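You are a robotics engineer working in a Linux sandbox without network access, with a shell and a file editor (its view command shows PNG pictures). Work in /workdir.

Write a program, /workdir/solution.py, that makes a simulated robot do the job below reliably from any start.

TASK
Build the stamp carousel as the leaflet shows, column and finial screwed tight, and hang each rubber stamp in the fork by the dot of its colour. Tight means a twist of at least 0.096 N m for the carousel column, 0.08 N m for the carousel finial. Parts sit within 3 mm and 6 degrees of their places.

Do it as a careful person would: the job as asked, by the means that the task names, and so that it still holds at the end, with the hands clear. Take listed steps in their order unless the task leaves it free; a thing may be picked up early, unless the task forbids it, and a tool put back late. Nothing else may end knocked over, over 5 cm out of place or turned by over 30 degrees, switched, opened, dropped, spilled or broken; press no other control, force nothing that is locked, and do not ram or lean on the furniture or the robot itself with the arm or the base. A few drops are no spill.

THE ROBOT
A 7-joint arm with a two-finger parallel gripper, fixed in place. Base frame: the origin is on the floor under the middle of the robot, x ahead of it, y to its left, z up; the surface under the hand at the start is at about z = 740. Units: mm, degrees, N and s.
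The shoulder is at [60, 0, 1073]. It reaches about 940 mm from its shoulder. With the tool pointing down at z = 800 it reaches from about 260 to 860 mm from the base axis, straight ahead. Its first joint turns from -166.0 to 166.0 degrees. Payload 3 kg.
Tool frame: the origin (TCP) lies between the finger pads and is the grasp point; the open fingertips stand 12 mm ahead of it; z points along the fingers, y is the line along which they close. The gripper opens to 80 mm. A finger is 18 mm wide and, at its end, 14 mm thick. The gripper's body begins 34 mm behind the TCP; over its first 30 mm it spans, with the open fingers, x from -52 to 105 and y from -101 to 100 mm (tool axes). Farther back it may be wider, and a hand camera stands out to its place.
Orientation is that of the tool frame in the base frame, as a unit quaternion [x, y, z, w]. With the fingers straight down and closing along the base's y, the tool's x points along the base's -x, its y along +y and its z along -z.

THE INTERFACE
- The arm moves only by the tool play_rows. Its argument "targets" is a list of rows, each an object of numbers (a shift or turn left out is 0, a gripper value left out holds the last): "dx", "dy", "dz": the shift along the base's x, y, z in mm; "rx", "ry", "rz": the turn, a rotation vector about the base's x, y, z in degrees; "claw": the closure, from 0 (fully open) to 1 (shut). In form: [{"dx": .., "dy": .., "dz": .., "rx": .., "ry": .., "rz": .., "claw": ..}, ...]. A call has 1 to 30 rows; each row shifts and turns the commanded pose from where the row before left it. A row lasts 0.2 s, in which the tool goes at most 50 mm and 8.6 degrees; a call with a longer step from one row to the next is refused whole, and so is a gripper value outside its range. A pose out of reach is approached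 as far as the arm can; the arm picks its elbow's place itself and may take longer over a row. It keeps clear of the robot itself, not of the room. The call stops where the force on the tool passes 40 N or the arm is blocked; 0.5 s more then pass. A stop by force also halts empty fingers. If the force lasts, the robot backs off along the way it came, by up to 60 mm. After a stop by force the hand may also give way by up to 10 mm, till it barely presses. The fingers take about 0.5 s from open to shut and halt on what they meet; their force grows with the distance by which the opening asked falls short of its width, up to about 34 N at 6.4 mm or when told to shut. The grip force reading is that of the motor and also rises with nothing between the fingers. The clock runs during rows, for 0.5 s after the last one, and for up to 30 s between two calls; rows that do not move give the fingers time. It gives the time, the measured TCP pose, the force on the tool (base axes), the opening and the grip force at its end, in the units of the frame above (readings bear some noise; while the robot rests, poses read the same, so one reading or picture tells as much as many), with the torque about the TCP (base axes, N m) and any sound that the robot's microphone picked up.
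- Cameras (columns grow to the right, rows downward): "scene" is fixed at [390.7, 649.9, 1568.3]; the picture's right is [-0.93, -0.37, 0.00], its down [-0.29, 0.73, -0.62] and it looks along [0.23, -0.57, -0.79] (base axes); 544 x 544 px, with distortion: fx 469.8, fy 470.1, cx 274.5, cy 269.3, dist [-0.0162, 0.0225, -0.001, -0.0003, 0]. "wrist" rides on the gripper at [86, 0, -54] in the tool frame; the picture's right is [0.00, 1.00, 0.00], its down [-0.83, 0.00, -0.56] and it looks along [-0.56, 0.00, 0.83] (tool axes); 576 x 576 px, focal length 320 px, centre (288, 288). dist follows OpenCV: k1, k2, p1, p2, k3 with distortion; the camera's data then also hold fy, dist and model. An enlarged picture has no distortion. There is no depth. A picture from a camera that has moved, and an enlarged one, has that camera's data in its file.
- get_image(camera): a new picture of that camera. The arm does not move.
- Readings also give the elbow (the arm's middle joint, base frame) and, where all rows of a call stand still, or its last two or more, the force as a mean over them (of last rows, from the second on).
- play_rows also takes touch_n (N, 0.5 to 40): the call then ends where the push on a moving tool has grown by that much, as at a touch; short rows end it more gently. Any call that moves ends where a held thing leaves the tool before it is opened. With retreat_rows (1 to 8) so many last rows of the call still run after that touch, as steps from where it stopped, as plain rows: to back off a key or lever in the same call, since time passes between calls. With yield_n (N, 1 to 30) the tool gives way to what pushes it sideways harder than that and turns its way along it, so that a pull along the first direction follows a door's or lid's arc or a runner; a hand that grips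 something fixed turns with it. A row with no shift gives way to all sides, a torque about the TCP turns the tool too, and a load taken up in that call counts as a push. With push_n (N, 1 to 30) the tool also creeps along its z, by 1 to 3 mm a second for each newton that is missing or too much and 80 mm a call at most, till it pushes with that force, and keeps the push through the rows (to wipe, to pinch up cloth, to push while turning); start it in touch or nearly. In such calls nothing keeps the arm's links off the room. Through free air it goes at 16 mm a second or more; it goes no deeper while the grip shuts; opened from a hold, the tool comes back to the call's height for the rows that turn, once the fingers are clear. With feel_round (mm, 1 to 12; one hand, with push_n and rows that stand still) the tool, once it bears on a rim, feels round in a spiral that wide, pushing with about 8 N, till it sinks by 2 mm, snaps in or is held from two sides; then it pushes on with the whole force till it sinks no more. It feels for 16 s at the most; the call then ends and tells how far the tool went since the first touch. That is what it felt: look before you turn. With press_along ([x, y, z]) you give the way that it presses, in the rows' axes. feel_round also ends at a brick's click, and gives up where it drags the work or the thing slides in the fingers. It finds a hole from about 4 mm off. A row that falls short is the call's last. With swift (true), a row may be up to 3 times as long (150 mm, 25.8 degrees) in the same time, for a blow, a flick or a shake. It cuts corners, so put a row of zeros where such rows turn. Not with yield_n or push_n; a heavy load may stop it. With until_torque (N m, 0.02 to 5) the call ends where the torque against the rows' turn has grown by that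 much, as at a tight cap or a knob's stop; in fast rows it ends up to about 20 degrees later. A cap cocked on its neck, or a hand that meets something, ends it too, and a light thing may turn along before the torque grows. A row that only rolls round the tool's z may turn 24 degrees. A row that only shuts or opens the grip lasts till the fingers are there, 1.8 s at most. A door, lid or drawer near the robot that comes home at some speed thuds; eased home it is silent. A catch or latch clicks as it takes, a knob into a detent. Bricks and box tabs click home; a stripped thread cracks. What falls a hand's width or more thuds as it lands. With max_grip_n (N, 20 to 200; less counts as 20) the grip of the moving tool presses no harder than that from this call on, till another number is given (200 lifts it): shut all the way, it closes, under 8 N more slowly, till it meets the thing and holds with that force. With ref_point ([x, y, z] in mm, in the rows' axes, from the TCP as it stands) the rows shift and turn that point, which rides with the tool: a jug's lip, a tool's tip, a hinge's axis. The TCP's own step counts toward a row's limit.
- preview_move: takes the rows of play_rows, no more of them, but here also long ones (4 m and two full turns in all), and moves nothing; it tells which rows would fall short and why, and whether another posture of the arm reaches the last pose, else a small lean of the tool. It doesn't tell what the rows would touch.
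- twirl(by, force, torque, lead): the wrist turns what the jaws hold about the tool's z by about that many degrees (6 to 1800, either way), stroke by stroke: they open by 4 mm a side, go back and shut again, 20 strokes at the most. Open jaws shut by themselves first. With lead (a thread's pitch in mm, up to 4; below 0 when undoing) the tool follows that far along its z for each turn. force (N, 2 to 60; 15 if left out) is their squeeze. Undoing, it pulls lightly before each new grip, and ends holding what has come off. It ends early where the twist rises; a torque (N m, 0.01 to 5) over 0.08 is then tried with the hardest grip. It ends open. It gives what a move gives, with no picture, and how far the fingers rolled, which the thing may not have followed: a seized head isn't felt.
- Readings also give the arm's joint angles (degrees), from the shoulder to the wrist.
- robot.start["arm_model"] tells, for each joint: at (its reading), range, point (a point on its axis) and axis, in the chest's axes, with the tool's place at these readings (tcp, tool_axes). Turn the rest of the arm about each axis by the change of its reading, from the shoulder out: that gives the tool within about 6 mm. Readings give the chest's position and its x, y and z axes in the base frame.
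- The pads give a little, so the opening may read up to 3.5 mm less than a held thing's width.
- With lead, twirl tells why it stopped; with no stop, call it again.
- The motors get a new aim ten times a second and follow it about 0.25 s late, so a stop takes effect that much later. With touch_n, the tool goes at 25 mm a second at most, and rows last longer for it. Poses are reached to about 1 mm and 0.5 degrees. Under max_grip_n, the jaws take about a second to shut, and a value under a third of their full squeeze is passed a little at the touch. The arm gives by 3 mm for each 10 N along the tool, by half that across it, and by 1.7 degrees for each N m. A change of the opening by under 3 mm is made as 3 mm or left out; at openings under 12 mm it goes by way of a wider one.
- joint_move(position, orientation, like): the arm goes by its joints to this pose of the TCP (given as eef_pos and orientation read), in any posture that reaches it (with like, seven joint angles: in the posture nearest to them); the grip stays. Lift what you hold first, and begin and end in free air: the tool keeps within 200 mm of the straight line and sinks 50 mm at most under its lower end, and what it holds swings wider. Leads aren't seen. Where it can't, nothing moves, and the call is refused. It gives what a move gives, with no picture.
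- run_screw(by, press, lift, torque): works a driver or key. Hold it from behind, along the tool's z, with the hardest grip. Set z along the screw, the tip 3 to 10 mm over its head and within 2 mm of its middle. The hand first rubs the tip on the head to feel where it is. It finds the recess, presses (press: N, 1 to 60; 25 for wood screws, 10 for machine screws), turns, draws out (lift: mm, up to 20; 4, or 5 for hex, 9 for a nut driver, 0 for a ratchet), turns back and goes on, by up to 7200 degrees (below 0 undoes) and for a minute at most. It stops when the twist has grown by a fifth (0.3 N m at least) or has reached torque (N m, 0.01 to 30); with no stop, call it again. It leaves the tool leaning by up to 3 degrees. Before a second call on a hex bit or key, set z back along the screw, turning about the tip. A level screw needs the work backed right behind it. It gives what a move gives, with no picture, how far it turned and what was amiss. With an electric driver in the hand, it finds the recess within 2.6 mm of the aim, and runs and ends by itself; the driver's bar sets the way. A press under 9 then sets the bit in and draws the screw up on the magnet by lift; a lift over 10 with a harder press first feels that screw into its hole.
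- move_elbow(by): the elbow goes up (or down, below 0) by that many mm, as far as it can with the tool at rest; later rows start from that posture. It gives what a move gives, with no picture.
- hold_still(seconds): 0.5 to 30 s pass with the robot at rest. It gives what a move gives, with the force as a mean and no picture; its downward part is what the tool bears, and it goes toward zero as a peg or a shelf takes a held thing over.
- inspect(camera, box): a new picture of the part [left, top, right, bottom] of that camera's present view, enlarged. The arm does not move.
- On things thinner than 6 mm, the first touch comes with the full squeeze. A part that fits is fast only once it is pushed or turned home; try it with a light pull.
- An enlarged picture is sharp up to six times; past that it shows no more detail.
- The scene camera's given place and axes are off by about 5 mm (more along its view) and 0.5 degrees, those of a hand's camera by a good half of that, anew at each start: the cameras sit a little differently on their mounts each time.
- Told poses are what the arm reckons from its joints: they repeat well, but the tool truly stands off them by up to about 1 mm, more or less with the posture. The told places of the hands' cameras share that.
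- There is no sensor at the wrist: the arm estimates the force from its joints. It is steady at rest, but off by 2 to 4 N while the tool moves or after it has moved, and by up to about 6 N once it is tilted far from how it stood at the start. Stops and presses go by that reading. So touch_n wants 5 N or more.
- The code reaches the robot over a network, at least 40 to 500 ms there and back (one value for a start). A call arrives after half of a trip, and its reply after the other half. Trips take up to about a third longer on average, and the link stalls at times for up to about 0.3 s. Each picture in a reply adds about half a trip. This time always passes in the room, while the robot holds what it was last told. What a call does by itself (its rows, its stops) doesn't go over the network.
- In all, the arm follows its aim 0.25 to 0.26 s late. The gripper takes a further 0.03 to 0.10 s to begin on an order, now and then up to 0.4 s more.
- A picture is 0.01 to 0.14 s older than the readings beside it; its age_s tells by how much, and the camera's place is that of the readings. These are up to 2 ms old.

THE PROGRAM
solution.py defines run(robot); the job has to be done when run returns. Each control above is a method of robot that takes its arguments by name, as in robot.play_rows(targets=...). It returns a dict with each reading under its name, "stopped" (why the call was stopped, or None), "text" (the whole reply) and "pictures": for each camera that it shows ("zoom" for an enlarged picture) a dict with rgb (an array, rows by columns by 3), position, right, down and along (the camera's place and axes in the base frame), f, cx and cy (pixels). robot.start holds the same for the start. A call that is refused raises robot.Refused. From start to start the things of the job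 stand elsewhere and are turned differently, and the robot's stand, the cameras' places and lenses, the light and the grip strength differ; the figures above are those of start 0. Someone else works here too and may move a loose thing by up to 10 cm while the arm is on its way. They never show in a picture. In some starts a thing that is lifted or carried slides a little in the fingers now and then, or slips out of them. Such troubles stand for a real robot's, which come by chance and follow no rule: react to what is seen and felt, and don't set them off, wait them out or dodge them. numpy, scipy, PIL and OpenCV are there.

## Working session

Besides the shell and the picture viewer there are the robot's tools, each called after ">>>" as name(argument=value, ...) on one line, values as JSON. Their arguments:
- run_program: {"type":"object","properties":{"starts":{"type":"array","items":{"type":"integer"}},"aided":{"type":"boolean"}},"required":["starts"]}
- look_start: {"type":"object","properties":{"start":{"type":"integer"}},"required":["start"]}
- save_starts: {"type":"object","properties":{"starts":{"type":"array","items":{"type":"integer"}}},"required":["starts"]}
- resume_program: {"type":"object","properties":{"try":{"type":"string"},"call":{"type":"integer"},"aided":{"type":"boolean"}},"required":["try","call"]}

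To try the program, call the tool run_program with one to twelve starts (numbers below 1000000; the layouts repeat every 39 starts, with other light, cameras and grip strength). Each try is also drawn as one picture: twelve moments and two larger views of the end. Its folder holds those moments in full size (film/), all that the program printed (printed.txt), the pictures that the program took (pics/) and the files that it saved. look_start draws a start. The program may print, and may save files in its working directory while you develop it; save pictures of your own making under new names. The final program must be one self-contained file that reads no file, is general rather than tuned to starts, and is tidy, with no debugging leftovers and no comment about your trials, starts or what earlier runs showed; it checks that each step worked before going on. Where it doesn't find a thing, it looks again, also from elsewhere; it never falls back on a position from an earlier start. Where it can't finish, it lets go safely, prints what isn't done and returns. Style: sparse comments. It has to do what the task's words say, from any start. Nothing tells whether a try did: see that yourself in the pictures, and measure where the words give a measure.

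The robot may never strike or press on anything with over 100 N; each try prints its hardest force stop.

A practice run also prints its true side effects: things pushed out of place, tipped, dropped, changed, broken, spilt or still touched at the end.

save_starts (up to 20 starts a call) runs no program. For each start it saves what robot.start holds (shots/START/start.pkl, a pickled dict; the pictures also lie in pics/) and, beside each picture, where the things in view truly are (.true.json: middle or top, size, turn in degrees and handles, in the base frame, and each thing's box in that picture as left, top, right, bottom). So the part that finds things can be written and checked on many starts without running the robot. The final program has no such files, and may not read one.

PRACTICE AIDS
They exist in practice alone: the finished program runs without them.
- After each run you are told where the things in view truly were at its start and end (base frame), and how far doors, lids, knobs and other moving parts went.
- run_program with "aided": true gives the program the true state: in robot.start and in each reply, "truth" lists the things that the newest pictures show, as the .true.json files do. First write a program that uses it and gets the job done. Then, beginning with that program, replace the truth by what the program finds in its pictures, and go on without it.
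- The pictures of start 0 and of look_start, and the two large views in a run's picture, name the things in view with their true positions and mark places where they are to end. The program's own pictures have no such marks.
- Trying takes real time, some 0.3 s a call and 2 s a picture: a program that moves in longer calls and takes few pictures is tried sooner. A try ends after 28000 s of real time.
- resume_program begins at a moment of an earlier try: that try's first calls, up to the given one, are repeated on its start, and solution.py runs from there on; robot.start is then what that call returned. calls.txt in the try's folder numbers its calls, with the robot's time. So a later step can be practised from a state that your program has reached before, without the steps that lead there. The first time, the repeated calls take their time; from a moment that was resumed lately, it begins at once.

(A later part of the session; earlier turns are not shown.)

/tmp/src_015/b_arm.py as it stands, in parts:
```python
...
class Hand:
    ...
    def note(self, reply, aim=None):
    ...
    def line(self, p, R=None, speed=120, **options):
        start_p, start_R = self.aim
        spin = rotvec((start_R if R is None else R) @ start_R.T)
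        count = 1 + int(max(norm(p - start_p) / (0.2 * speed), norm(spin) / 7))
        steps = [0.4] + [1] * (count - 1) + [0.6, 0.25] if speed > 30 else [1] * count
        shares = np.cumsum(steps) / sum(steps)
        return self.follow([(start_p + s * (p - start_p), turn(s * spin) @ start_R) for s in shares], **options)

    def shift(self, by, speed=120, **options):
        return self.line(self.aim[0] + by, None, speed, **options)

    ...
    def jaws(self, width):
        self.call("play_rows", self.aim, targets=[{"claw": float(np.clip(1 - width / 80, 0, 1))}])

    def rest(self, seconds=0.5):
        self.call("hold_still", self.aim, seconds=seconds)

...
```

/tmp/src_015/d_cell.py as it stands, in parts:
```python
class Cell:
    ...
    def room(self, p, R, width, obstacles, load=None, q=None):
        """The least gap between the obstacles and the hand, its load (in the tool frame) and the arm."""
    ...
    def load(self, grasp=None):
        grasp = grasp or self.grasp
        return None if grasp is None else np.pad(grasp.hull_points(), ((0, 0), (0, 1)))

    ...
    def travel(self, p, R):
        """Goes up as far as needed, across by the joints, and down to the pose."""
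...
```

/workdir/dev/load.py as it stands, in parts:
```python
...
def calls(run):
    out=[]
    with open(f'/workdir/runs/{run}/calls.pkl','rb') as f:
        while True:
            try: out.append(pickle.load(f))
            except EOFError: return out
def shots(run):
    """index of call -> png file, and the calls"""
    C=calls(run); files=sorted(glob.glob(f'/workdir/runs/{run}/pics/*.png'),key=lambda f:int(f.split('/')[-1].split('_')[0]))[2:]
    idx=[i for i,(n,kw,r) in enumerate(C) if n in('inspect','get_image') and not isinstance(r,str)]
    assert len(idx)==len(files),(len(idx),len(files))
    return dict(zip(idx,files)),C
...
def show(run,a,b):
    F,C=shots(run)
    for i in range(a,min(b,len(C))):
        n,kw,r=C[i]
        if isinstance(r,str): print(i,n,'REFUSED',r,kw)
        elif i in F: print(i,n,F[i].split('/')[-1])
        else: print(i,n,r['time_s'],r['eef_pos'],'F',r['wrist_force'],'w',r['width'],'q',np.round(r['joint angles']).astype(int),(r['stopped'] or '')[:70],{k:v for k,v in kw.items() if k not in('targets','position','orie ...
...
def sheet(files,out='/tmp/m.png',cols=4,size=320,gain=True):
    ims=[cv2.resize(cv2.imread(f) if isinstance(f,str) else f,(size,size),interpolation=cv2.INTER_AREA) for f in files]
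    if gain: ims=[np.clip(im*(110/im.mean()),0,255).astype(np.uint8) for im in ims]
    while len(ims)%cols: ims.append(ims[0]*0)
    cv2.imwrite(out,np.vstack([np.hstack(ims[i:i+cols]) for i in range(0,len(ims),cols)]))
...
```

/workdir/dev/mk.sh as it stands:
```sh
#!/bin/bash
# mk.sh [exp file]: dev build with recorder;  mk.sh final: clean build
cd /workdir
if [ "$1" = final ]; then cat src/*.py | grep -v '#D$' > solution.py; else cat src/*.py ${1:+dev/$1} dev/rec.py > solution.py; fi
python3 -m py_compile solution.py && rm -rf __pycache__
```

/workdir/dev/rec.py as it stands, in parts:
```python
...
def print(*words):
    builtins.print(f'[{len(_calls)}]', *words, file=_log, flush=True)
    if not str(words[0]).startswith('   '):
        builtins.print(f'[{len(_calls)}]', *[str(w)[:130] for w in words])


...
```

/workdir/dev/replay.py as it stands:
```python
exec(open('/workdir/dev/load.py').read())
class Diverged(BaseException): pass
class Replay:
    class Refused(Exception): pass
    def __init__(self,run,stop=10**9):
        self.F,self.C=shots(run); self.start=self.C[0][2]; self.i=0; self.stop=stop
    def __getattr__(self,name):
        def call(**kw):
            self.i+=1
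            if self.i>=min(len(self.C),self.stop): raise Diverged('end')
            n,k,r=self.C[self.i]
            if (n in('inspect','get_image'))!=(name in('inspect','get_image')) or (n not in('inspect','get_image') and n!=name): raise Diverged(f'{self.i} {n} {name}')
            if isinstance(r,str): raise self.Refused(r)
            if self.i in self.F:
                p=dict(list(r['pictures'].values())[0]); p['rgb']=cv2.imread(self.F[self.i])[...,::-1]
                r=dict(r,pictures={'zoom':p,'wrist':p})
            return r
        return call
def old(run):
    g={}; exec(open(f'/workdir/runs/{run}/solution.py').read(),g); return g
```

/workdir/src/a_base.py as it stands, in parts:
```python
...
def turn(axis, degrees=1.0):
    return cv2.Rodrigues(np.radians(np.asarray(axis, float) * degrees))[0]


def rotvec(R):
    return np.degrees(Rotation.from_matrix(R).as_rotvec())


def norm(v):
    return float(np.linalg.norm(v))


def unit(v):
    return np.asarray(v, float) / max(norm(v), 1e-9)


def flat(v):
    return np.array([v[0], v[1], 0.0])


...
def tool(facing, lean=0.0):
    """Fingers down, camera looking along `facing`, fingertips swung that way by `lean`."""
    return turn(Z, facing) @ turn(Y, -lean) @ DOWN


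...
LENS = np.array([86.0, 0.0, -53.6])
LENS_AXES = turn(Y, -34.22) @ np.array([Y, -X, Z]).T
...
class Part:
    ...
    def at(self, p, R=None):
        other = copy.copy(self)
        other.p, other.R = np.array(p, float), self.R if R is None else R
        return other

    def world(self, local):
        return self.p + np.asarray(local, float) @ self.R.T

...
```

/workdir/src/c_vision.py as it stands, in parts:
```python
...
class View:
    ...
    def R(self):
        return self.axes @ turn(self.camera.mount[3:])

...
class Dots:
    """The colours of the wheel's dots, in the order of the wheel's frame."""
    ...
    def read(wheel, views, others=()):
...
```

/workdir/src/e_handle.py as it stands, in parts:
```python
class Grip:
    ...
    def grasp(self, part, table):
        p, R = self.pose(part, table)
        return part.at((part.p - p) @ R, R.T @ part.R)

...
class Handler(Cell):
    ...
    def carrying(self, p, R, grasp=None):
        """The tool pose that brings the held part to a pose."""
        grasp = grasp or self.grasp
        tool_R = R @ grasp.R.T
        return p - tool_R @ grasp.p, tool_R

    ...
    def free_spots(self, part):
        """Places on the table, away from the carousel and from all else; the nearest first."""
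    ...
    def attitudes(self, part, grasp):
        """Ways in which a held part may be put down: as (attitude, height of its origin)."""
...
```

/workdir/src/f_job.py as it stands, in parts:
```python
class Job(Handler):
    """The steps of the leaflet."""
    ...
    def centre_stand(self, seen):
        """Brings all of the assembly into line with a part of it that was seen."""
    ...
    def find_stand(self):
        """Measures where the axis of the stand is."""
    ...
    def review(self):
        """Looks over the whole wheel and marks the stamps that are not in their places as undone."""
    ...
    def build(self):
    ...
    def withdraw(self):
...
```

```bash
cd /workdir; f(){ sed -n "/== $2/,\$p" runs/016_start$1/log.txt | grep -v "grasp\|label" | cut -c1-150 | head -$3; echo; }; f 37 wheel 32; f 3 wheel 40; f 38 wheel 36; grep "locate collar" runs/016_start{3,38}/log.txt | head -3
```

```text
[103]    == wheel at 308.1
[109]    look column 0.87 [360.77 643.95 767.81] [-0.28  0.11 -0.02] [-0. -0.  1.]
[111]    fetch wheel [207.52 835.96 739.84] True {'spin': -30, 'lean': -22, 'slant': 0}
[115]    refind wheel 0.91 0.82 [207.42 835.71 739.84] [-0.1  -0.25  0.  ]
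[118]    refind wheel 0.91 0.81 [207.08 835.83 739.84] [-0.34  0.12  0.  ]
[124]    refused joint_move it found no way there; nothing moved
[135]    mount wheel [  0.43  -0.28 -49.99] [-2.5  1.2 -3.2] stopped in row 6: the force on the tool changed by as much a
[147]    look wheel 0.96 [361.24 643.56 868.13] [ 0.47 -0.39 -0.31] [-0.  0.  1.]
[147]    == collar at 395.5
[153]    look wheel 0.96 [361.27 643.75 868.  ] [ 0.03  0.19 -0.13] [-0. -0.  1.]
[155]    fetch collar [211.21 545.24 739.84] True {'spin': -105, 'lean': -12, 'slant': 0}
[159]    refind collar 0.57 0.05 [211.22 545.26 739.84] [0.01 0.02 0.  ]
[167]    locate collar [211.22 545.32 739.84] True
[169]    fetch collar [211.22 545.32 739.84] True {'spin': -105, 'lean': -12, 'slant': 0}
[173]    refind collar 0.58 0.04 [211.18 545.42 739.84] [-0.04  0.1  -0.  ]
[181]    locate collar [211.24 545.26 739.84] True
[183]    fetch collar [211.24 545.26 739.84] True {'spin': -105, 'lean': -12, 'slant': 0}
[187]    refind collar 0.59 0.06 [211.31 545.21 739.84] [ 0.06 -0.04 -0.  ]
[195]    locate collar [211.1  545.35 739.84] True
[197]    fetch collar [211.1  545.35 739.84] True {'spin': -105, 'lean': -12, 'slant': 0}
[201]    refind collar 0.59 0.05 [211.16 545.18 739.84] [ 0.06 -0.17 -0.  ]
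[209]    locate collar [211.32 545.32 739.84] True
[211]    fetch collar [211.32 545.32 739.84] True {'spin': -105, 'lean': -12, 'slant': 0}
[215]    refind collar 0.57 0.06 [211.27 545.25 739.84] [-0.05 -0.06 -0.  ]
[223]    locate collar [211.21 545.4  739.84] True
[225]    fetch collar [211.21 545.4  739.84] True {'spin': -105, 'lean': -12, 'slant': 0}
[229]    refind collar 0.54 0.07 [211.3  545.27 739.84] [ 0.09 -0.13 -0.  ]
[237]    locate collar [211.21 545.48 739.84] True
[239]    fetch collar [211.21 545.48 739.84] True {'spin': -105, 'lean': -12, 'slant': 0}
[243]    refind collar 0.58 0.02 [211.34 545.37 739.84] [ 0.13 -0.11 -0.  ]
[251]    locate collar [211.13 545.31 739.84] True
[251] Trying again: no good grip on the collar was found

[88]    == wheel at 315.7
[93]    refind yellow stamp 0.95 0.79 [543.55 169.28 739.55] [-0.03  0.54  0.  ]
[96]    refind yellow stamp 0.97 0.71 [543.37 169.48 739.55] [-0.18  0.2   0.  ]
[100]    park yellow stamp [368.45 254.62 739.55] True
[116]    refind purple stamp 0.96 0.79 [760.42  78.72 739.55] [0.24 0.11 0.  ]
[119]    refind purple stamp 0.97 0.64 [760.61  78.93 739.55] [0.19 0.21 0.  ]
[123]    park purple stamp [ 527.33 -227.45  739.55] True
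[138]    refind blue stamp 0.96 0.79 [663.68  84.16 739.55] [ 0.48 -0.01  0.  ]
[141]    refind blue stamp 0.95 0.58 [663.94  84.11 739.55] [ 0.25 -0.05  0.  ]
[145]    park blue stamp [699.33 -24.24 739.55] True
[167]    look column 0.86 [659.43 198.41 767.32] [ 0.47 -0.3  -0.23] [0. 0. 1.]
[169]    fetch wheel [727.02 523.31 739.55] True {'spin': -75, 'lean': -22, 'slant': 0}
[173]    refind wheel 0.94 0.87 [727.22 523.96 739.55] [0.2  0.65 0.  ]
[176]    refind wheel 0.88 0.85 [727.67 524.13 739.55] [0.45 0.17 0.  ]
[182]    refused joint_move it found no way there; nothing moved
[194]    mount wheel [ -0.28   0.7  -49.95] [ 0.2  0.  -0.3] stopped in row 7: the force on the tool changed by as much a
[206]    look wheel 0.95 [659.16 198.57 867.46] [-0.27  0.16 -0.74] [0. 0. 1.]
[206]    == collar at 544.0
[212]    look wheel 0.93 [659.16 198.5  867.46] [-0.   -0.07  0.01] [0. 0. 1.]
[214]    astray collar 0.0 0.0004070971098167784
[220]    locate collar None True
[236]    locate collar None True
[252]    locate collar None True
[252] Trying again: the collar is not to be seen
[258]    look wheel 0.92 [659.1  198.59 867.47] [-0.06  0.09  0.01] [-0.  0.  1.]
[274]    locate collar None True
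[290]    locate collar None True
[290] Trying again: the collar is not to be seen
[296]    look wheel 0.92 [659.16 198.56 867.29] [ 0.06 -0.03 -0.18] [0. 0. 1.]
[312]    locate collar None True
[328]    locate collar None True
[328] Trying again: the collar is not to be seen
[334]    look wheel 0.95 [659.27 198.52 867.64] [ 0.11 -0.04  0.36] [0. 0. 1.]
[350]    locate collar None True
[366]    locate collar None True
[366] Trying again: the collar is not to be seen
[372]    look wheel 0.96 [659.21 198.43 867.69] [-0.06 -0.09  0.05] [0. 0. 1.]
[388]    locate collar None True
[404]    locate collar None True
[404] Trying again: the collar is not to be seen

[118]    == wheel at 371.6
[123]    refind yellow stamp 0.96 0.96 [621.1  469.83 738.95] [ 0.05 -0.48  0.  ]
[129]    refind yellow stamp 0.96 0.65 [620.55 469.1  738.95] [-0.56 -0.73  0.  ]
[132]    refind yellow stamp 0.96 0.49 [619.57 469.08 738.95] [-0.97 -0.02  0.  ]
[136]    park yellow stamp [279.32 334.54 738.95] True
[152]    look column 0.61 [502.08 501.11 767.72] [ 0.18 -1.18  0.77] [0. 0. 1.]
[154]    fetch wheel [313.21 782.75 738.95] True {'spin': -60, 'lean': -12, 'slant': 0}
[158]    refind wheel 0.92 0.82 [313.32 782.18 738.95] [ 0.11 -0.57  0.  ]
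[161]    refind wheel 0.92 0.8 [312.98 782.3  738.95] [-0.34  0.12 -0.  ]
[175]    mount wheel [  0.03   0.21 -50.15] [ 0.6 -0.2 -1.4] stopped in row 6: the force on the tool changed by as much a
[185]    look wheel 0.85 [502.04 501.52 867.72] [-0.03  0.4   0.32] [-0.  0.  1.]
[185]    == collar at 494.1
[191]    look wheel 0.84 [502.15 501.49 867.78] [ 0.1  -0.03  0.06] [-0.  0.  1.]
[193]    fetch collar [493.95 716.74 738.95] True {'spin': -75, 'lean': -42, 'slant': 0}
[197]    refind collar 0.93 0.92 [494.37 716.1  738.95] [ 0.42 -0.65  0.  ]
[201]    fetch collar [494.37 716.1  738.95] True None
[201] Trying again: the collar cannot be got at
[207]    look wheel 0.87 [502.22 501.41 867.43] [ 0.07 -0.08 -0.34] [-0.  0.  1.]
[209]    fetch collar [494.37 716.1  738.95] True None
[209] Trying again: the collar cannot be got at
[215]    look wheel 0.68 [502.19 501.45 867.86] [-0.03  0.04  0.43] [0. 0. 1.]
[217]    fetch collar [494.37 716.1  738.95] True None
[217] Trying again: the collar cannot be got at
[223]    look wheel 0.94 [502.07 501.42 867.69] [-0.12 -0.03 -0.17] [-0. -0.  1.]
[225]    fetch collar [494.37 716.1  738.95] True None
[225] Trying again: the collar cannot be got at
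[231]    look wheel 0.79 [501.87 501.58 867.75] [-0.21  0.16  0.06] [-0.  0.  1.]
[233]    fetch collar [494.37 716.1  738.95] True None
[233] Trying again: the collar cannot be got at
[234] Not done: black stamp, blue stamp, brown stamp, collar, finial, green stamp, orange stamp, pink stamp, purple stamp, red stamp, white stamp, yel
[235] V col 843/304 whe 883/304 col 744/344 fin 755/0
[235] V r 218.2..596.4 z 776..776 yaw -141..170 tilt 0 forks 7.7 8.7 7.3 9.0 8.4 8.1 7.7 8.4 8.7 8.2
[235]    radii [387.66 596.41 218.19 490.72 576.95 587.55 537.03 481.82 498.21 463.13] [ 170.13  -47.63   98.49 -100.21 -128.08  -77.84  -33.51 -140.8
[235] cpu 53 calls 235

runs/016_start3/log.txt:[15]    locate collar [760.09 229.03 740.05] True
runs/016_start3/log.txt:[220]    locate collar None True
runs/016_start3/log.txt:[236]    locate collar None True
```

```bash
cd /workdir; python3 -c "
exec(open('/workdir/dev/load.py').read())
F,C=shots('016_start37'); G,_=shots('016_start38'); H,_=shots('016_start2')
near=lambda F,i:[F[k] for k in F if k<=i][-1:]
sheet(near(F,159)+near(G,152)+near(G,215)+near(H,412)+near(H,523)+['runs/016_start38/pics/000_scene.png'],cols=3,size=400,gain=False)
"; grep -B6 -A3 "not where it was" runs/016_start2/log.txt | cut -c1-170; grep -h "look \|wheel 0\." runs/016_start38/log.txt | cut -c1-120 | head -12
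```

```text
[407]    grasp green stamp 0 0.96 [-0.54 -0.28  0.16] [ 0.01 -0.03 -0.19]
[407]    wheel 0.85 [-0.23 -0.47  0.04] [0.1  0.01 0.2 ] [-0. -0.  1.]
[411]    grasp green stamp 0 0.74 [-0.21  0.05 -0.01] [-0.07 -0.17  0.33]
[411]    grasp green stamp 4 0.74 [-0.21  0.05 -0.01] [-0.07 -0.17  0.33]
[411]    wheel 0.48 [-0.02  0.44 -0.08] [-0.04 -0.07 -1.25] [-0.01 -0.    1.  ]
[411]    wheel 0.4 [-0.06  0.44 -0.08] [-0.03 -0.06  1.06] [-0.01 -0.    1.  ]
[412] Trying again: the wheel is not where it was
[412]    park green stamp [341.41 284.06 739.46] True
[416]    grasp green stamp 0 0.95 [0.46 0.31 0.56] [-0.06  0.48 -0.09]
[424]    fetch green stamp [341.41 284.06 739.46] True {'spin': 0, 'lean': 0, 'slant': 0}
--
[516]    wheel 0.82 [-0.12  0.12  0.05] [0.12 0.02 0.06] [-0. -0.  1.]
[518]    grasp purple stamp 0 0.95 [-0.44  0.12  0.49] [ 0.04 -0.15 -0.5 ]
[518]    wheel 0.85 [-0.35 -0.26 -0.08] [0.01 0.02 0.02] [-0. -0.  1.]
[522]    grasp purple stamp 0 0.78 [-0.25  0.09 -0.19] [-0.15 -0.14  0.67]
[522]    wheel 0.48 [0.29 0.32 0.14] [-0.03  0.01  0.21] [-0. -0.  1.]
[522]    wheel 0.45 [0.31 0.35 0.1 ] [-0.03 -0.    3.76] [-0. -0.  1.]
[523] Trying again: the wheel is not where it was
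[523]    park purple stamp [341.41 284.06 739.46] True
[527]    grasp purple stamp 0 0.95 [ 0.64 -0.31  0.27] [-0.09  0.69  0.08]
[535]    fetch purple stamp [341.41 284.06 739.46] True {'spin': 0, 'lean': 0, 'slant': 0}
[30]    look foot 0.94 [501.64 502.01 739.57] [-0.09 -0.36  0.62] [-0.  0.  1.]
[89]    look column 0.61 [501.9  502.3  772.65] [0.26 0.29 0.97] [ 0. -0.  1.]
[118]    look column 0.71 [502.26 501.33 767.74] [ 0.36 -0.97  0.79] [-0.  0.  1.]
[152]    look column 0.61 [502.08 501.11 767.72] [ 0.18 -1.18  0.77] [0. 0. 1.]
[158]    refind wheel 0.92 0.82 [313.32 782.18 738.95] [ 0.11 -0.57  0.  ]
[161]    refind wheel 0.92 0.8 [312.98 782.3  738.95] [-0.34  0.12 -0.  ]
[185]    look wheel 0.85 [502.04 501.52 867.72] [-0.03  0.4   0.32] [-0.  0.  1.]
[191]    look wheel 0.84 [502.15 501.49 867.78] [ 0.1  -0.03  0.06] [-0.  0.  1.]
[207]    look wheel 0.87 [502.22 501.41 867.43] [ 0.07 -0.08 -0.34] [-0.  0.  1.]
[215]    look wheel 0.68 [502.19 501.45 867.86] [-0.03  0.04  0.43] [0. 0. 1.]
[223]    look wheel 0.94 [502.07 501.42 867.69] [-0.12 -0.03 -0.17] [-0. -0.  1.]
[231]    look wheel 0.79 [501.87 501.58 867.75] [-0.21  0.16  0.06] [-0.  0.  1.]
```

View /tmp/m.png

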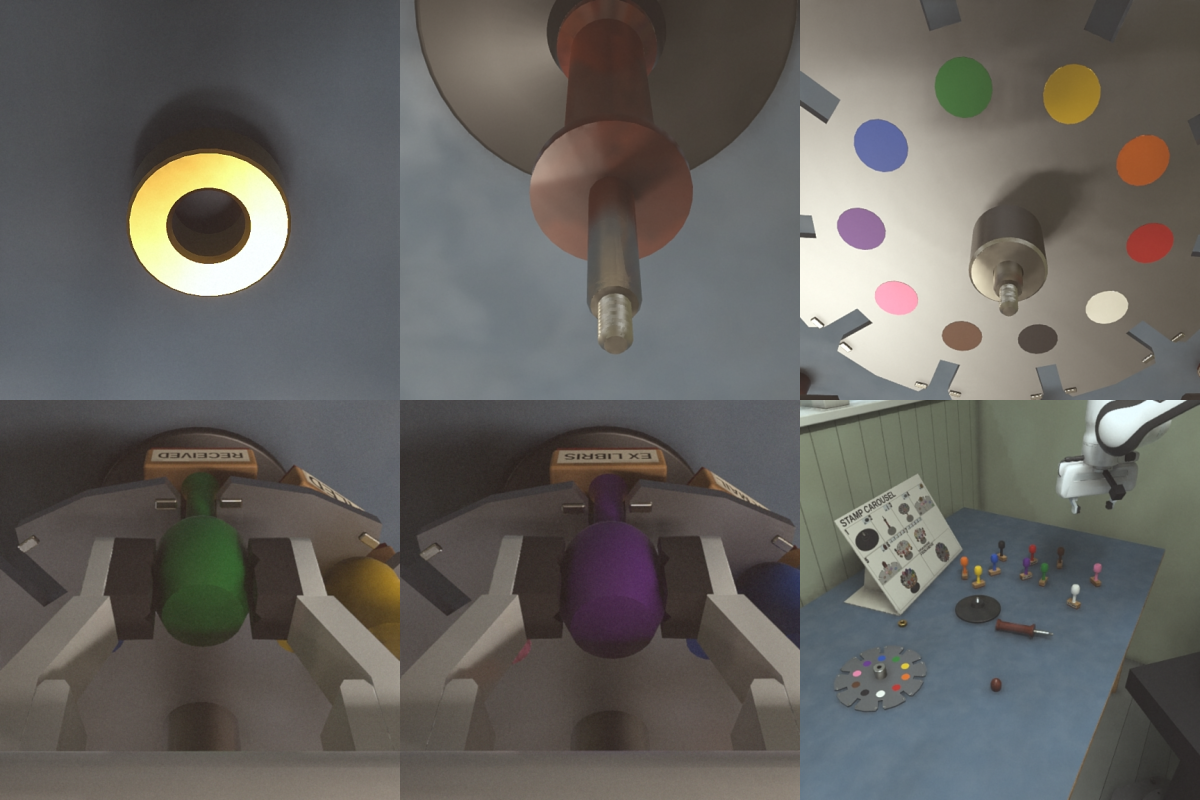

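```bash
cd /workdir; g(){ n=$(grep -n "slipped" runs/016_start$1/log.txt | sed -n ${2}p | cut -d: -f1); sed -n "$((n-4)),$((n+$3))p" runs/016_start$1/log.txt | cut -c1-160; echo; }; g 27 1 16; g 5 1 22; g 28 1 5; g 28 2 8; python3 - <<'E'
exec(open('/workdir/dev/load.py').read())
for run,rng in (('016_start38',(186,232)),('016_start4',(150,200))):
  C=calls(run); o=[]
  for i in range(*rng):
    n,kw,r=C[i]
    if n in('inspect','get_image') and C[i-1][0]=='joint_move' and not isinstance(C[i-1][2],str):
        p=list(r['pictures'].values())[0]; q=C[i-1][2]; R=Rotation.from_quat(q['orientation']).as_matrix()
        ax=np.array([p[k] for k in('right','down','along')]).T
        o.append('%d d%.1f a%.2f age%s miss%.1f'%(i,norm(np.array(p['position'])-q['eef_pos']-R@LENS),norm(rotvec(ax@(R@LENS_AXES).T)),p.get('age_s'),norm(np.array(q['eef_pos'])-C[i-1][1]['position'])))
  print(run,' | '.join(o))
print(r.keys(),p.keys())
E
```

```text
[331]    fetch orange stamp [ 756.95 -118.28  739.35] True {'spin': 0, 'lean': 0, 'slant': 0}
[334]    refind orange stamp 0.96 0.7 [ 758.19 -118.23  739.35] [1.24 0.06 0.  ]
[334]    label orange stamp 1.06 [-0.    0.44  0.9 ]
[337]    refind orange stamp 0.92 0.48 [ 758.74 -118.71  739.35] [ 0.55 -0.49  0.  ]
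[340] Trying again: the orange stamp slipped out of the fingers
[355]    locate orange stamp [ 763.06 -115.91  749.12] False
[355]    fetch orange stamp [ 763.06 -115.91  749.12] False None
[359]    refind orange stamp 0.86 0.46 [ 764.03 -115.4   749.46] [0.97 0.51 0.34]
[359]    label orange stamp 1.35 [-0.02  0.97 -0.23]
[362]    refind orange stamp 0.66 0.23 [ 761.53 -116.11  748.44] [-2.5  -0.71 -1.02]
[364]    refind orange stamp 0.65 0.21 [ 762.6  -115.67  747.46] [ 1.07  0.44 -0.98]
[368]    grasp orange stamp 0 0.67 [ 0.76 -0.54 -0.17] [ 0.01  0.28 -0.55]
[368]    grasp orange stamp 4 0.55 [ 0.58  0.04 -1.09] [-3.54  1.36  0.22]
[368] Trying again: there is no room to put the orange stamp down
[368] Trying again: there is no room to put the orange stamp down
[368] Trying again: there is no room to put the orange stamp down
[368] Trying again: there is no room to put the orange stamp down
[368]    == yellow stamp at 976.3
[368] Trying again: there is no room to put the orange stamp down
[368] Trying again: there is no room to put the orange stamp down
[368] Trying again: there is no room to put the orange stamp down

[32]    fetch column [384.48 405.37 753.28] False {'spin': 0, 'lean': -45, 'slant': 0}
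[36]    refind column 0.78 0.9 [383.93 404.74 754.4 ] [-0.55 -0.64  1.12]
[39]    refind column 0.77 0.9 [382.94 405.04 753.62] [-0.99  0.31 -0.78]
[41]    refind column 0.79 0.9 [382.91 404.93 753.59] [-0.03 -0.11 -0.04]
[44] Trying again: the column slipped out of the fingers
[52]    look foot 0.9 [659.8  199.41 739.59] [-0.04 -0.05  0.05] [-0.  0.  1.]
[68]    locate column [384.4  404.08 754.81] False
[68]    fetch column [384.4  404.08 754.81] False {'spin': 0, 'lean': -45, 'slant': 0}
[72]    refind column 0.8 0.89 [383.9  403.85 754.39] [-0.5  -0.23 -0.42]
[75]    refind column 0.77 0.9 [383.11 404.19 753.48] [-0.78  0.34 -0.91]
[77]    refind column 0.83 0.9 [383.08 403.99 753.48] [-0.03 -0.2   0.  ]
[81]    grasp column 0 0.84 [-0.23 -1.19  0.21] [-0.16 -0.26 -0.5 ]
[85]    grasp column 0 0.89 [ 0.74  0.86 -1.05] [-0.07 -0.85 -0.07]
[86]    foot 0.76
[88]    grasp column 0 0.92 [ 0.1  -0.06  0.48] [-0.01 -0.34  0.03]
[91]    grasp column 0 0.91 [-0.16  0.8  -0.25] [-0.05 -0.19  0.3 ]
[91]    mount column [-0.06 -0.04 -9.55] [-1.7  0.8 -0.1] stopped in row 12: the force on the tool changed by as much 
[103]    look column 0.84 [660.03 199.39 772.23] [ 0.24 -0.02  0.24] [0. 0. 1.]
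[109]    twirl [660.3 200.  895. ] -48.4 None 609.0
[110]    twirl [659.9 199.9 893.1] -8.0 the twist at the wrist rose to the torque asked for 783.0
[114]    press [659.9 199.7 893.2] -98.8 stopped in row 8: the torque grew by the amount asked; the c
[116]    proof [660.1 199.6 893.2] -97.1 the twist at the wrist rose to the torque asked for 2.0
[125]    look column 0.83 [659.92 199.57 767.32] [-0.12  0.18 -0.22] [0. 0. 1.]
[125]    == wheel at 346.3
[130]    refind blue stamp 0.95 0.8 [599.92  95.67 739.54] [-0.08  0.25  0.  ]
[130]    label blue stamp 0.14 [-0.21  0.38  0.9 ]
[137]    refind blue stamp 0.96 0.61 [600.05  95.56 739.54] [ 0.12 -0.11 -0.  ]

[358]    refind orange stamp 0.96 0.46 [797.9  191.55 740.42] [ 0.21 -0.44 -0.  ]
[362]    grasp orange stamp 0 0.32 [-0.83  0.1  -0.56] [-0.07 -3.29 -0.38]
[362]    grasp orange stamp 4 0.95 [0.13 0.09 8.49] [-0.16 -0.09  0.68]
[364] SOUND heard thud
[364] Trying again: the orange stamp slipped out of the fingers
[381]    locate orange stamp [615.08 260.92 760.72] False
[381]    fetch orange stamp [615.08 260.92 760.72] False None
[381] Trying again: the orange stamp cannot be got at
[383]    fetch orange stamp [615.08 260.92 760.72] False None
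[383] Trying again: the orange stamp cannot be got at

[606]    refind brown stamp 0.95 0.64 [780.03  -3.85 740.42] [ 0.22 -0.   -0.  ]
[610]    grasp brown stamp 0 0.84 [ 0.33  0.52 -0.73] [-0.61  0.34 -0.03]
[614]    grasp brown stamp 0 0.87 [-0.48  0.13  0.47] [-0.04 -0.86  0.03]
[614]    wheel 0.9 [-0.02  0.06  0.23] [-0.08  0.16 -0.03] [ 0. -0.  1.]
[615] Trying again: the brown stamp slipped out of the fingers
[632]    locate brown stamp [559.12 198.01 748.87] False
[632]    fetch brown stamp [559.12 198.01 748.87] False None
[636]    refind brown stamp 0.85 0.94 [559.7  197.21 747.87] [ 0.58 -0.81 -1.  ]
[636]    label brown stamp -0.21 [0.02 0.97 0.23]
[639]    refind brown stamp 0.84 0.84 [559.56 196.89 748.  ] [-0.15 -0.32  0.13]
[643]    grasp brown stamp 0 0.87 [ 0.36 -0.59 -0.01] [ 0.46  0.87 -0.94]
[643]    park brown stamp [532.91  81.76 740.42] True
[647]    grasp brown stamp 0 0.86 [ 0.94 -0.8  -0.03] [ 0.4  -0.41  0.32]

016_start38 187 d0.7 a0.10 age0.115 miss0.3 | 189 d0.6 a0.09 age0.098 miss0.2 | 191 d0.5 a0.14 age0.105 miss0.1 | 193 d0.3 a0.28 age0.118 miss0.1 | 203 d0.8 a0.24 age0.112 miss0.3 | 205 d0.2 a0.17 age0.109 miss0.1 | 207 d0.8 a0.17 age0.105 miss0.3 | 209 d0.3 a0.18 age0.095 miss0.7 | 211 d0.7 a0.23 age0.112 miss0.8 | 213 d0.7 a0.19 age0.095 miss0.4 | 215 d0.5 a0.18 age0.111 miss0.3 | 217 d0.4 a0.20 age0.115 miss0.8 | 219 d0.6 a0.27 age0.115 miss0.7 | 221 d0.2 a0.15 age0.098 miss0.6 | 223 d0.5 a0.11 age0.105 miss0.2 | 225 d0.1 a0.12 age0.101 miss0.9 | 227 d0.8 a0.22 age0.105 miss0.3 | 229 d0.5 a0.12 age0.111 miss0.1 | 231 d0.5 a0.18 age0.125 miss0.5
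016_start4 157 d0.8 a0.08 age0.049 miss0.5 | 171 d0.6 a0.08 age0.031 miss0.7 | 173 d0.6 a0.08 age0.033 miss0.5 | 175 d0.8 a0.10 age0.039 miss0.4 | 177 d0.5 a0.12 age0.051 miss0.4 | 179 d0.5 a0.07 age0.043 miss0.3 | 181 d0.6 a0.07 age0.045 miss0.4 | 195 d0.5 a0.14 age0.039 miss0.4
dict_keys(['stopped', 'text', 'time_s', 'eef_pos', 'orientation', 'wrist_force', 'wrist_torque', 'width', 'finger_force', 'joint angles', 'elbow', "joints allow a turn about the tool's z of", 'chest position', 'chest axes', 'truth', 'pictures']) dict_keys(['position', 'right', 'down', 'along', 'f', 'cx', 'cy', 'age_s'])
```

```bash
cd /workdir; cat > dev/slips.py <<'E'
import sys
exec(open('/workdir/dev/load.py').read())
for d in sorted(glob.glob('/workdir/runs/'+sys.argv[1]+'_start*')):
    run=d.split('/')[-1]
    try: C=calls(run); log=open(d+'/log.txt').read()
    except Exception: continue
    slides={int(m[0]):m[1:] for m in re.findall(r'\[(\d+)\]    grasp (\w+).*? (?:4|16) (0\.[789]\d?) (\[.*?\]) (\[.*?\])',log)}
    held=None; picks=0; out=[]; lens=[]
    for i,(n,kw,r) in enumerate(C):
        if isinstance(r,str): continue
        p=np.array(r['eef_pos'])
        cl=[t['claw'] for t in kw.get('targets',[]) if 'claw' in t]
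        if cl and cl[-1]==1 and r['width']>5: held=[r['time_s'],0,p,p]; continue
        if held:
            held[1]+=norm(p-held[2]); held[2]=p
            if i in slides:
                s,a=(np.array(x.strip('[]').split(),float) for x in slides[i][2:])
                if norm(s)>2.5 or norm(a)>4: out.append(f'   slide {i} {slides[i][0]} t{r["time_s"]-held[0]:.0f} d{held[1]:.0f} {s} {a}')
            if r['width']<3: out.append(f'   SLIP {i} {n} t{r["time_s"]-held[0]:.0f} d{held[1]:.0f} up{p[2]-held[3][2]:.0f} at {p}')
            if cl or r['width']<3:
                if held[1]>40: picks+=1; lens.append(held[1])
                held=None
    print(run,'picks',picks,'mean path %.0f'%np.mean(lens or [0])); [print(o) for o in out]
E
python3 dev/slips.py '01[456]'; cat > /tmp/i.py <<'E'
import sys,time,textwrap
exec(open('/workdir/dev/replay.py').read())
for run,stop in (('016_start27',369),('016_start5',421)):
    g=old(run); g['print']=lambda *a:None
    rb=Replay(run,stop); job=g['Job'](rb)
    orig=g['Handler'].put_down
    def pd(self,good=bool):
        if rb.i>=stop-1:
            part=self.held; at=self.attitudes(part,self.grasp); print(part.name,part.p,part.R[:,2],'grasp',self.grasp.p,self.grasp.R[:,2],self.grasp.R[:,0],len(at),len(self.free_spots(part)))
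            for A,l in at: print(A[:,2],l,(A@self.grasp.R.T)[2])
            for A,l,_ in g['RESTS']['stamp']: print((A@self.grasp.R.T)[2],(A@turn(Z,180)@self.grasp.R.T)[2])
            s=self.free_spots(part)[0]; load=self.load()
            for A,l in at:
                p,R=self.carrying(s+l*Z,A); print('room',self.room(p,R,40,[],load),self.room(p,R,40,[]),p[2]-self.table)
            raise Diverged('x')
        return orig(self,good)
    g['Handler'].put_down=pd
    try: job.build()
    except Diverged as e: print(e)
E
cd /tmp/w; python3 /tmp/i.py
```

```text
orange stamp [ 762.16 -116.31  823.91] [0.96 0.26 0.09] grasp [58.21 -0.13  8.69] [-1.    0.   -0.09] [ 0.  1. -0.] 1 130
[1.   0.   0.07] 8.7 [ 0.02 -0.   -1.  ]
[-1.    0.   -0.09] [-1.    0.   -0.09]
[ 0.02 -0.   -1.  ] [-0.16  0.    0.99]
[ 0.14 -0.99  0.01] [0.14 0.99 0.01]
room 2.9038956113435006 19.100996852037383 16.275640019538514
x
white stamp [551.26  20.   824.31] [-0.2  -0.98  0.06] grasp [-58.03   0.38  -8.96] [ 0.98 -0.    0.2 ] [0. 1. 0.] 1 112
[1.   0.   0.07] 8.7 [ 0.27  0.   -0.96]
[ 0.98 -0.    0.2 ] [ 0.98 -0.    0.2 ]
[-0.13 -0.    0.99] [ 0.27  0.   -0.96]
[-0.14 -0.99 -0.03] [-0.13  0.99 -0.02]
room 2.9038956113435006 17.522473012213368 15.690266009323864
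xTraceback (most recent call last):
  File "/workdir/dev/slips.py", line 11, in <module>
    p=np.array(r['eef_pos'])
               ~^^^^^^^^^^^
KeyError: 'eef_pos'
```

```bash
cd /workdir; sed -i "s/if isinstance(r,str): continue/if isinstance(r,str) or 'eef_pos' not in r and n not in('inspect','get_image'): continue/; s/p=np.array(r\['eef_pos'\])/r={**last,**r}; last=r; p=np.array(r['eef_pos'])/; s/held=None; picks=0/last={}; held=None; picks=0/" dev/slips.py; python3 dev/slips.py '01[456]'; cat dev/exp.py | head -40; python3 -c "
exec(open('/workdir/dev/load.py').read())
C=calls('016_start28')
for n in ('inspect','get_image'): print(n,[list(r.keys()) for m,k,r in C if m==n][0])
show('016_start28',358,366)"; tail -4 runs/016_start28/calls.txt | cut -c1-200
```

```text
014_start20 picks 0 mean path 0
014_start26 picks 0 mean path 0
014_start28 picks 0 mean path 0
015_start17 picks 19 mean path 494
015_start19 picks 19 mean path 512
015_start2 picks 0 mean path 0
015_start20 picks 21 mean path 453
   SLIP 376 joint_move t8 d215 up98 at [495.5 110.6 900. ]
   SLIP 407 play_rows t11 d440 up30 at [342.8 284.6 831.2]
015_start26 picks 20 mean path 506
015_start27 picks 0 mean path 0
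015_start28 picks 0 mean path 0
015_start3 picks 0 mean path 0
015_start37 picks 0 mean path 0
015_start38 picks 0 mean path 0
015_start4 picks 0 mean path 0
015_start5 picks 0 mean path 0
016_start2 picks 16 mean path 477
016_start27 picks 9 mean path 449
   SLIP 340 play_rows t2 d58 up58 at [ 758.4 -118.1  858.6]
016_start28 picks 20 mean path 480
   slide 241 black t3 d76 [-2.83  0.12  2.72] [-0.42  0.66  0.33]
   slide 362 orange t3 d76 [0.13 0.09 8.49] [-0.16 -0.09  0.68]
   SLIP 364 joint_move t7 d224 up137 at [675.  199.5 938.9]
   slide 405 yellow t3 d76 [ 0.57 -0.14  6.26] [-0.11 -0.09  1.2 ]
   SLIP 615 play_rows t10 d468 up95 at [565.  268.7 896.7]
016_start3 picks 5 mean path 489
016_start37 picks 2 mean path 527
016_start38 picks 4 mean path 577
016_start4 picks 17 mean path 540
016_start5 picks 9 mean path 460
   SLIP 44 play_rows t2 d37 up37 at [503.9 389.9 794.7]
   slide 337 black t10 d539 [ 1.59 -0.45  0.72] [ -0.32   0.55 -11.2 ]
   SLIP 392 joint_move t9 d339 up97 at [552.   42.7 899.1]


def experiment(robot):
    job = Job(robot)
    job.first_look()
    print('wheel', job.wheel.p, norm(flat(job.wheel.p - job.arm.base)))
    g = job.best_grip(job.wheel, any_grip); print('grip', g and vars(g))
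    for _ in range(2):
        print('plan', job.pull_plan(job.others(job.wheel)))
        job.pull_wheel()
        print('wheel', job.wheel.p, norm(flat(job.wheel.p - job.arm.base)), job.hand.reply['time_s'])
    far = max(job.stamps, key=lambda s: norm(flat(s.p - job.arm.base)))
    print('far', far.name, norm(flat(far.p - job.arm.base)))
    job.fetch(far, job.suits_hanging)
    job.put_down()
inspect ['stopped', 'text', '4.11 times; it has an f, cx and cy of its own', 'truth', 'pictures']
get_image ['stopped', 'text', 'taken', 'truth', 'pictures']
358 inspect 396_zoom.png
359 play_rows 872.4 [797.4, 192.0, 802.0] F [0.5, 2.1, -0.7] w 23.1 q [ 14  59   1  66  -1  55 -46]  {}
360 play_rows 873.3 [797.5, 192.1, 808.2] F [-1.2, -0.2, -3.1] w 23.1 q [ 14  58   1  66  -1  55 -46]  {}
361 play_rows 875.5 [798.0, 192.2, 878.0] F [-0.8, 1.3, -1.4] w 22.8 q [ 14  52   1  67  -1  61 -46]  {}
362 inspect 400_zoom.png
363 play_rows 877.7 [729.9, 175.1, 930.4] F [1.2, 0.1, -1.7] w 22.8 q [ 13  34   2  92  -1  55 -46]  {}
364 joint_move 879.0 [675.0, 199.5, 938.9] F [-2.7, 3.2, 3.5] w 0.0 q [ 16  25   2 104  -1  50 -40] the held thing left the tool; the commanded pose is now the measured o {}
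365 joint_move 881.0 [500.2, -0.2, 1130.7] F [-1.6, 2.0, -1.3] w 0.0 q [  1 -16  -1 126   0  78   0]  {}
731 1360.9 s joint_move
732 1360.9 s get_image
733 1362.9 s joint_move
734 1363.0 s get_image
```

```bash
cd /workdir; cat > dev/state.py <<'E'
# state.py run call : the job's knowledge after that call, for resume experiments (revive in rec.py)
import sys,os
exec(open('/workdir/dev/replay.py').read())
run,call=sys.argv[1],int(sys.argv[2])
os.chdir('/tmp/w'); g=old(run); g['print']=lambda *a:None; g.pop('inject',None)
rb=Replay(run,call+1); job=g['Job'](rb)
try: job.build()
except Diverged as e: print(e,rb.i)
S=dict(parts={p.name:vars(p) for p in job.parts},dots=vars(job.dots),camera=vars(job.camera),table=job.table,top=job.top,undone=job.undone,
       held=job.held and job.held.name,grasp=job.grasp and (job.grasp.p,job.grasp.R),home=job.home,start={k:v for k,v in rb.start.items() if k not in('pictures','truth')})
pickle.dump(S,open(f'/workdir/dev/state_{run}_{call}.pkl','wb'))
print(S['held'],sorted(S['undone']))
E
cat >> dev/rec.py <<'E'


def revive(robot, name):
    import pickle
    S = pickle.load(open(f'/workdir/dev/state_{name}.pkl', 'rb'))
    robot.start = S['start']
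    job = Job(robot)
    job.hand.note(robot.hold_still(seconds=0.5))
    for part in job.parts:
        vars(part).update(S['parts'][part.name])
    job.dots = Dots.__new__(Dots); vars(job.dots).update(S['dots']); vars(job.camera).update(S['camera'])
    job.table, job.top, job.undone, job.home = S['table'], S['top'], S['undone'], S['home']
    if S['held']:
        job.held = next(p for p in job.parts if p.name == S['held']); job.grasp = job.held.at(*S['grasp'])
    return job
E
python3 dev/state.py 016_start28 734
cat > dev/exp.py <<'E'


def experiment(robot):
    job = revive(robot, '016_start28_734')
    hand = job.hand
    job.find_stand()
    orange = job.stamps[3]
    away = unit(flat(job.foot.p - orange.middle))
    spot, R = job.finial.world(12 * Z), tool(job.front + 180)
    hand.jaws(42); job.travel(spot + 45 * Z, R); hand.line(spot, R, 25, touch_n=12); hand.jaws(0); hand.rest(1)
    print('held', hand.width, hand.force)
    for _ in range(4):
        hand.shift(3 * Z, 10); hand.rest(1); print('up', hand.p - spot, hand.force, hand.reply['wrist_torque'])
    robot.get_image(camera='scene'); print({k[9:]: (t['centre'], t['tilt']) for k, t in robot.truth.items() if 'foot' in k})
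    hand.shift(90 * away, 20); hand.rest(1); print('moved', hand.p - spot, hand.force, hand.stopped)
    hand.line(spot + 90 * away, R, 8); hand.rest(1); print('down', hand.p - spot, hand.force)
    hand.jaws(42); hand.shift(60 * Z)
    job.centre_stand(job.wheel.at(job.wheel.p + 90 * away))
    job.review()
    job.withdraw()
E
dev/mk.sh exp.py
```

```text
None ['orange stamp']
```

>>> resume_program(try="016_start28", call=734, aided=true)

```text
start 28: the program crashed; ended at 1428 s after 36 calls; force stops 0; side effects: carousel brown on the floor; picture: runs/017_start28/film.png
truly, at the start (base frame, mm): carousel wheel middle [408.0, 702.0, 755.0], turned -6.0 degrees; brass collar middle [232.0, 466.0, 744.0], turned -146.0 degrees; red rubber stamp middle [688.0, 98.0, 776.0], turned 25.0 degrees; orange rubber stamp middle [797.0, 191.0, 776.0], turned -29.0 degrees; yellow rubber stamp middle [618.0, 139.0, 776.0], turned 16.0 degrees; green rubber stamp middle [599.0, 216.0, 776.0], turned -156.0 degrees; blue rubber stamp middle [764.0, 247.0, 776.0], turned 43.0 degrees; purple rubber stamp middle [915.0, 245.0, 776.0], turned 37.0 degrees; pink rubber stamp middle [819.0, 116.0, 776.0], turned -10.0 degrees; brown rubber stamp middle [779.0, -5.0, 776.0], turned -21.0 degrees; black rubber stamp middle [934.0, 184.0, 776.0], turned 168.0 degrees; white rubber stamp middle [590.0, 43.0, 776.0], turned 149.0 degrees; carousel column middle [429.0, 386.0, 757.0], turned -43.0 degrees; carousel finial middle [318.0, 254.0, 755.0], turned 81.0 degrees; carousel foot middle [643.0, 361.0, 761.0], turned -45.0 degrees
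truly, at the end (base frame, mm): carousel wheel middle [695.0, 437.0, 883.0], turned -94.0 degrees; brass collar middle [695.0, 436.0, 903.0], turned 110.0 degrees; red rubber stamp middle [611.0, 442.0, 861.0], turned -94.0 degrees; orange rubber stamp middle [622.0, 248.0, 756.0], turned 123.0 degrees; yellow rubber stamp middle [664.0, 358.0, 861.0], turned -11.0 degrees; green rubber stamp middle [579.0, 256.0, 751.0], turned -160.0 degrees; blue rubber stamp middle [589.0, 321.0, 751.0], turned -68.0 degrees; purple rubber stamp middle [793.0, 431.0, 863.0], turned 105.0 degrees; pink rubber stamp middle [772.0, 487.0, 862.0], turned 116.0 degrees; black rubber stamp middle [673.0, 517.0, 861.0], turned -170.0 degrees; white rubber stamp middle [631.0, 490.0, 861.0], turned -132.0 degrees; carousel column middle [694.0, 436.0, 843.0], turned -37.0 degrees; carousel finial middle [694.0, 436.0, 923.0], turned 73.0 degrees
[12] held 24.1 [ 0.2 -0.8  1.3]
[14] up [-0.06 -0.52 -0.02] [ 2.6  0.7 -4.5] [-0.08, -0.02, 0.3]
[16] up [ 0.24 -0.22  1.28] [ -2.2   2.  -14.6] [-0.21, -0.07, 0.33]
[18] up [ 0.14 -0.22  3.08] [ -2.6   1.  -16.1] [-0.06, -0.19, 0.21]
[20] up [-0.26  0.18  6.58] [  0.6   0.3 -16.6] [0.0, 0.09, 0.09]
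[21] {'foot': ([643.0, 362.0, 766.0], 0)}
[23] moved [50.94 73.28 12.78] [ -1.2   1.8 -15.7] None
[25] down [51.94 74.28  1.88] [ -1.4   1.5 -12.7]
[36] V col 843/0 whe 883/1 col 903/1 fin 923/0
[36] cpu 2 calls 36
Traceback (most recent call last):
  File "solution.py", line 1825, in run
    verdict(rec.truth)
    ~~~~~~~^^^^^^^^^^^
  File "solution.py", line 1806, in verdict
    t = T[colour + ' rubber stamp']; d = np.array(t['centre']) - c
        ~^^^^^^^^^^^^^^^^^^^^^^^^^^
KeyError: 'brown rubber stamp'
```

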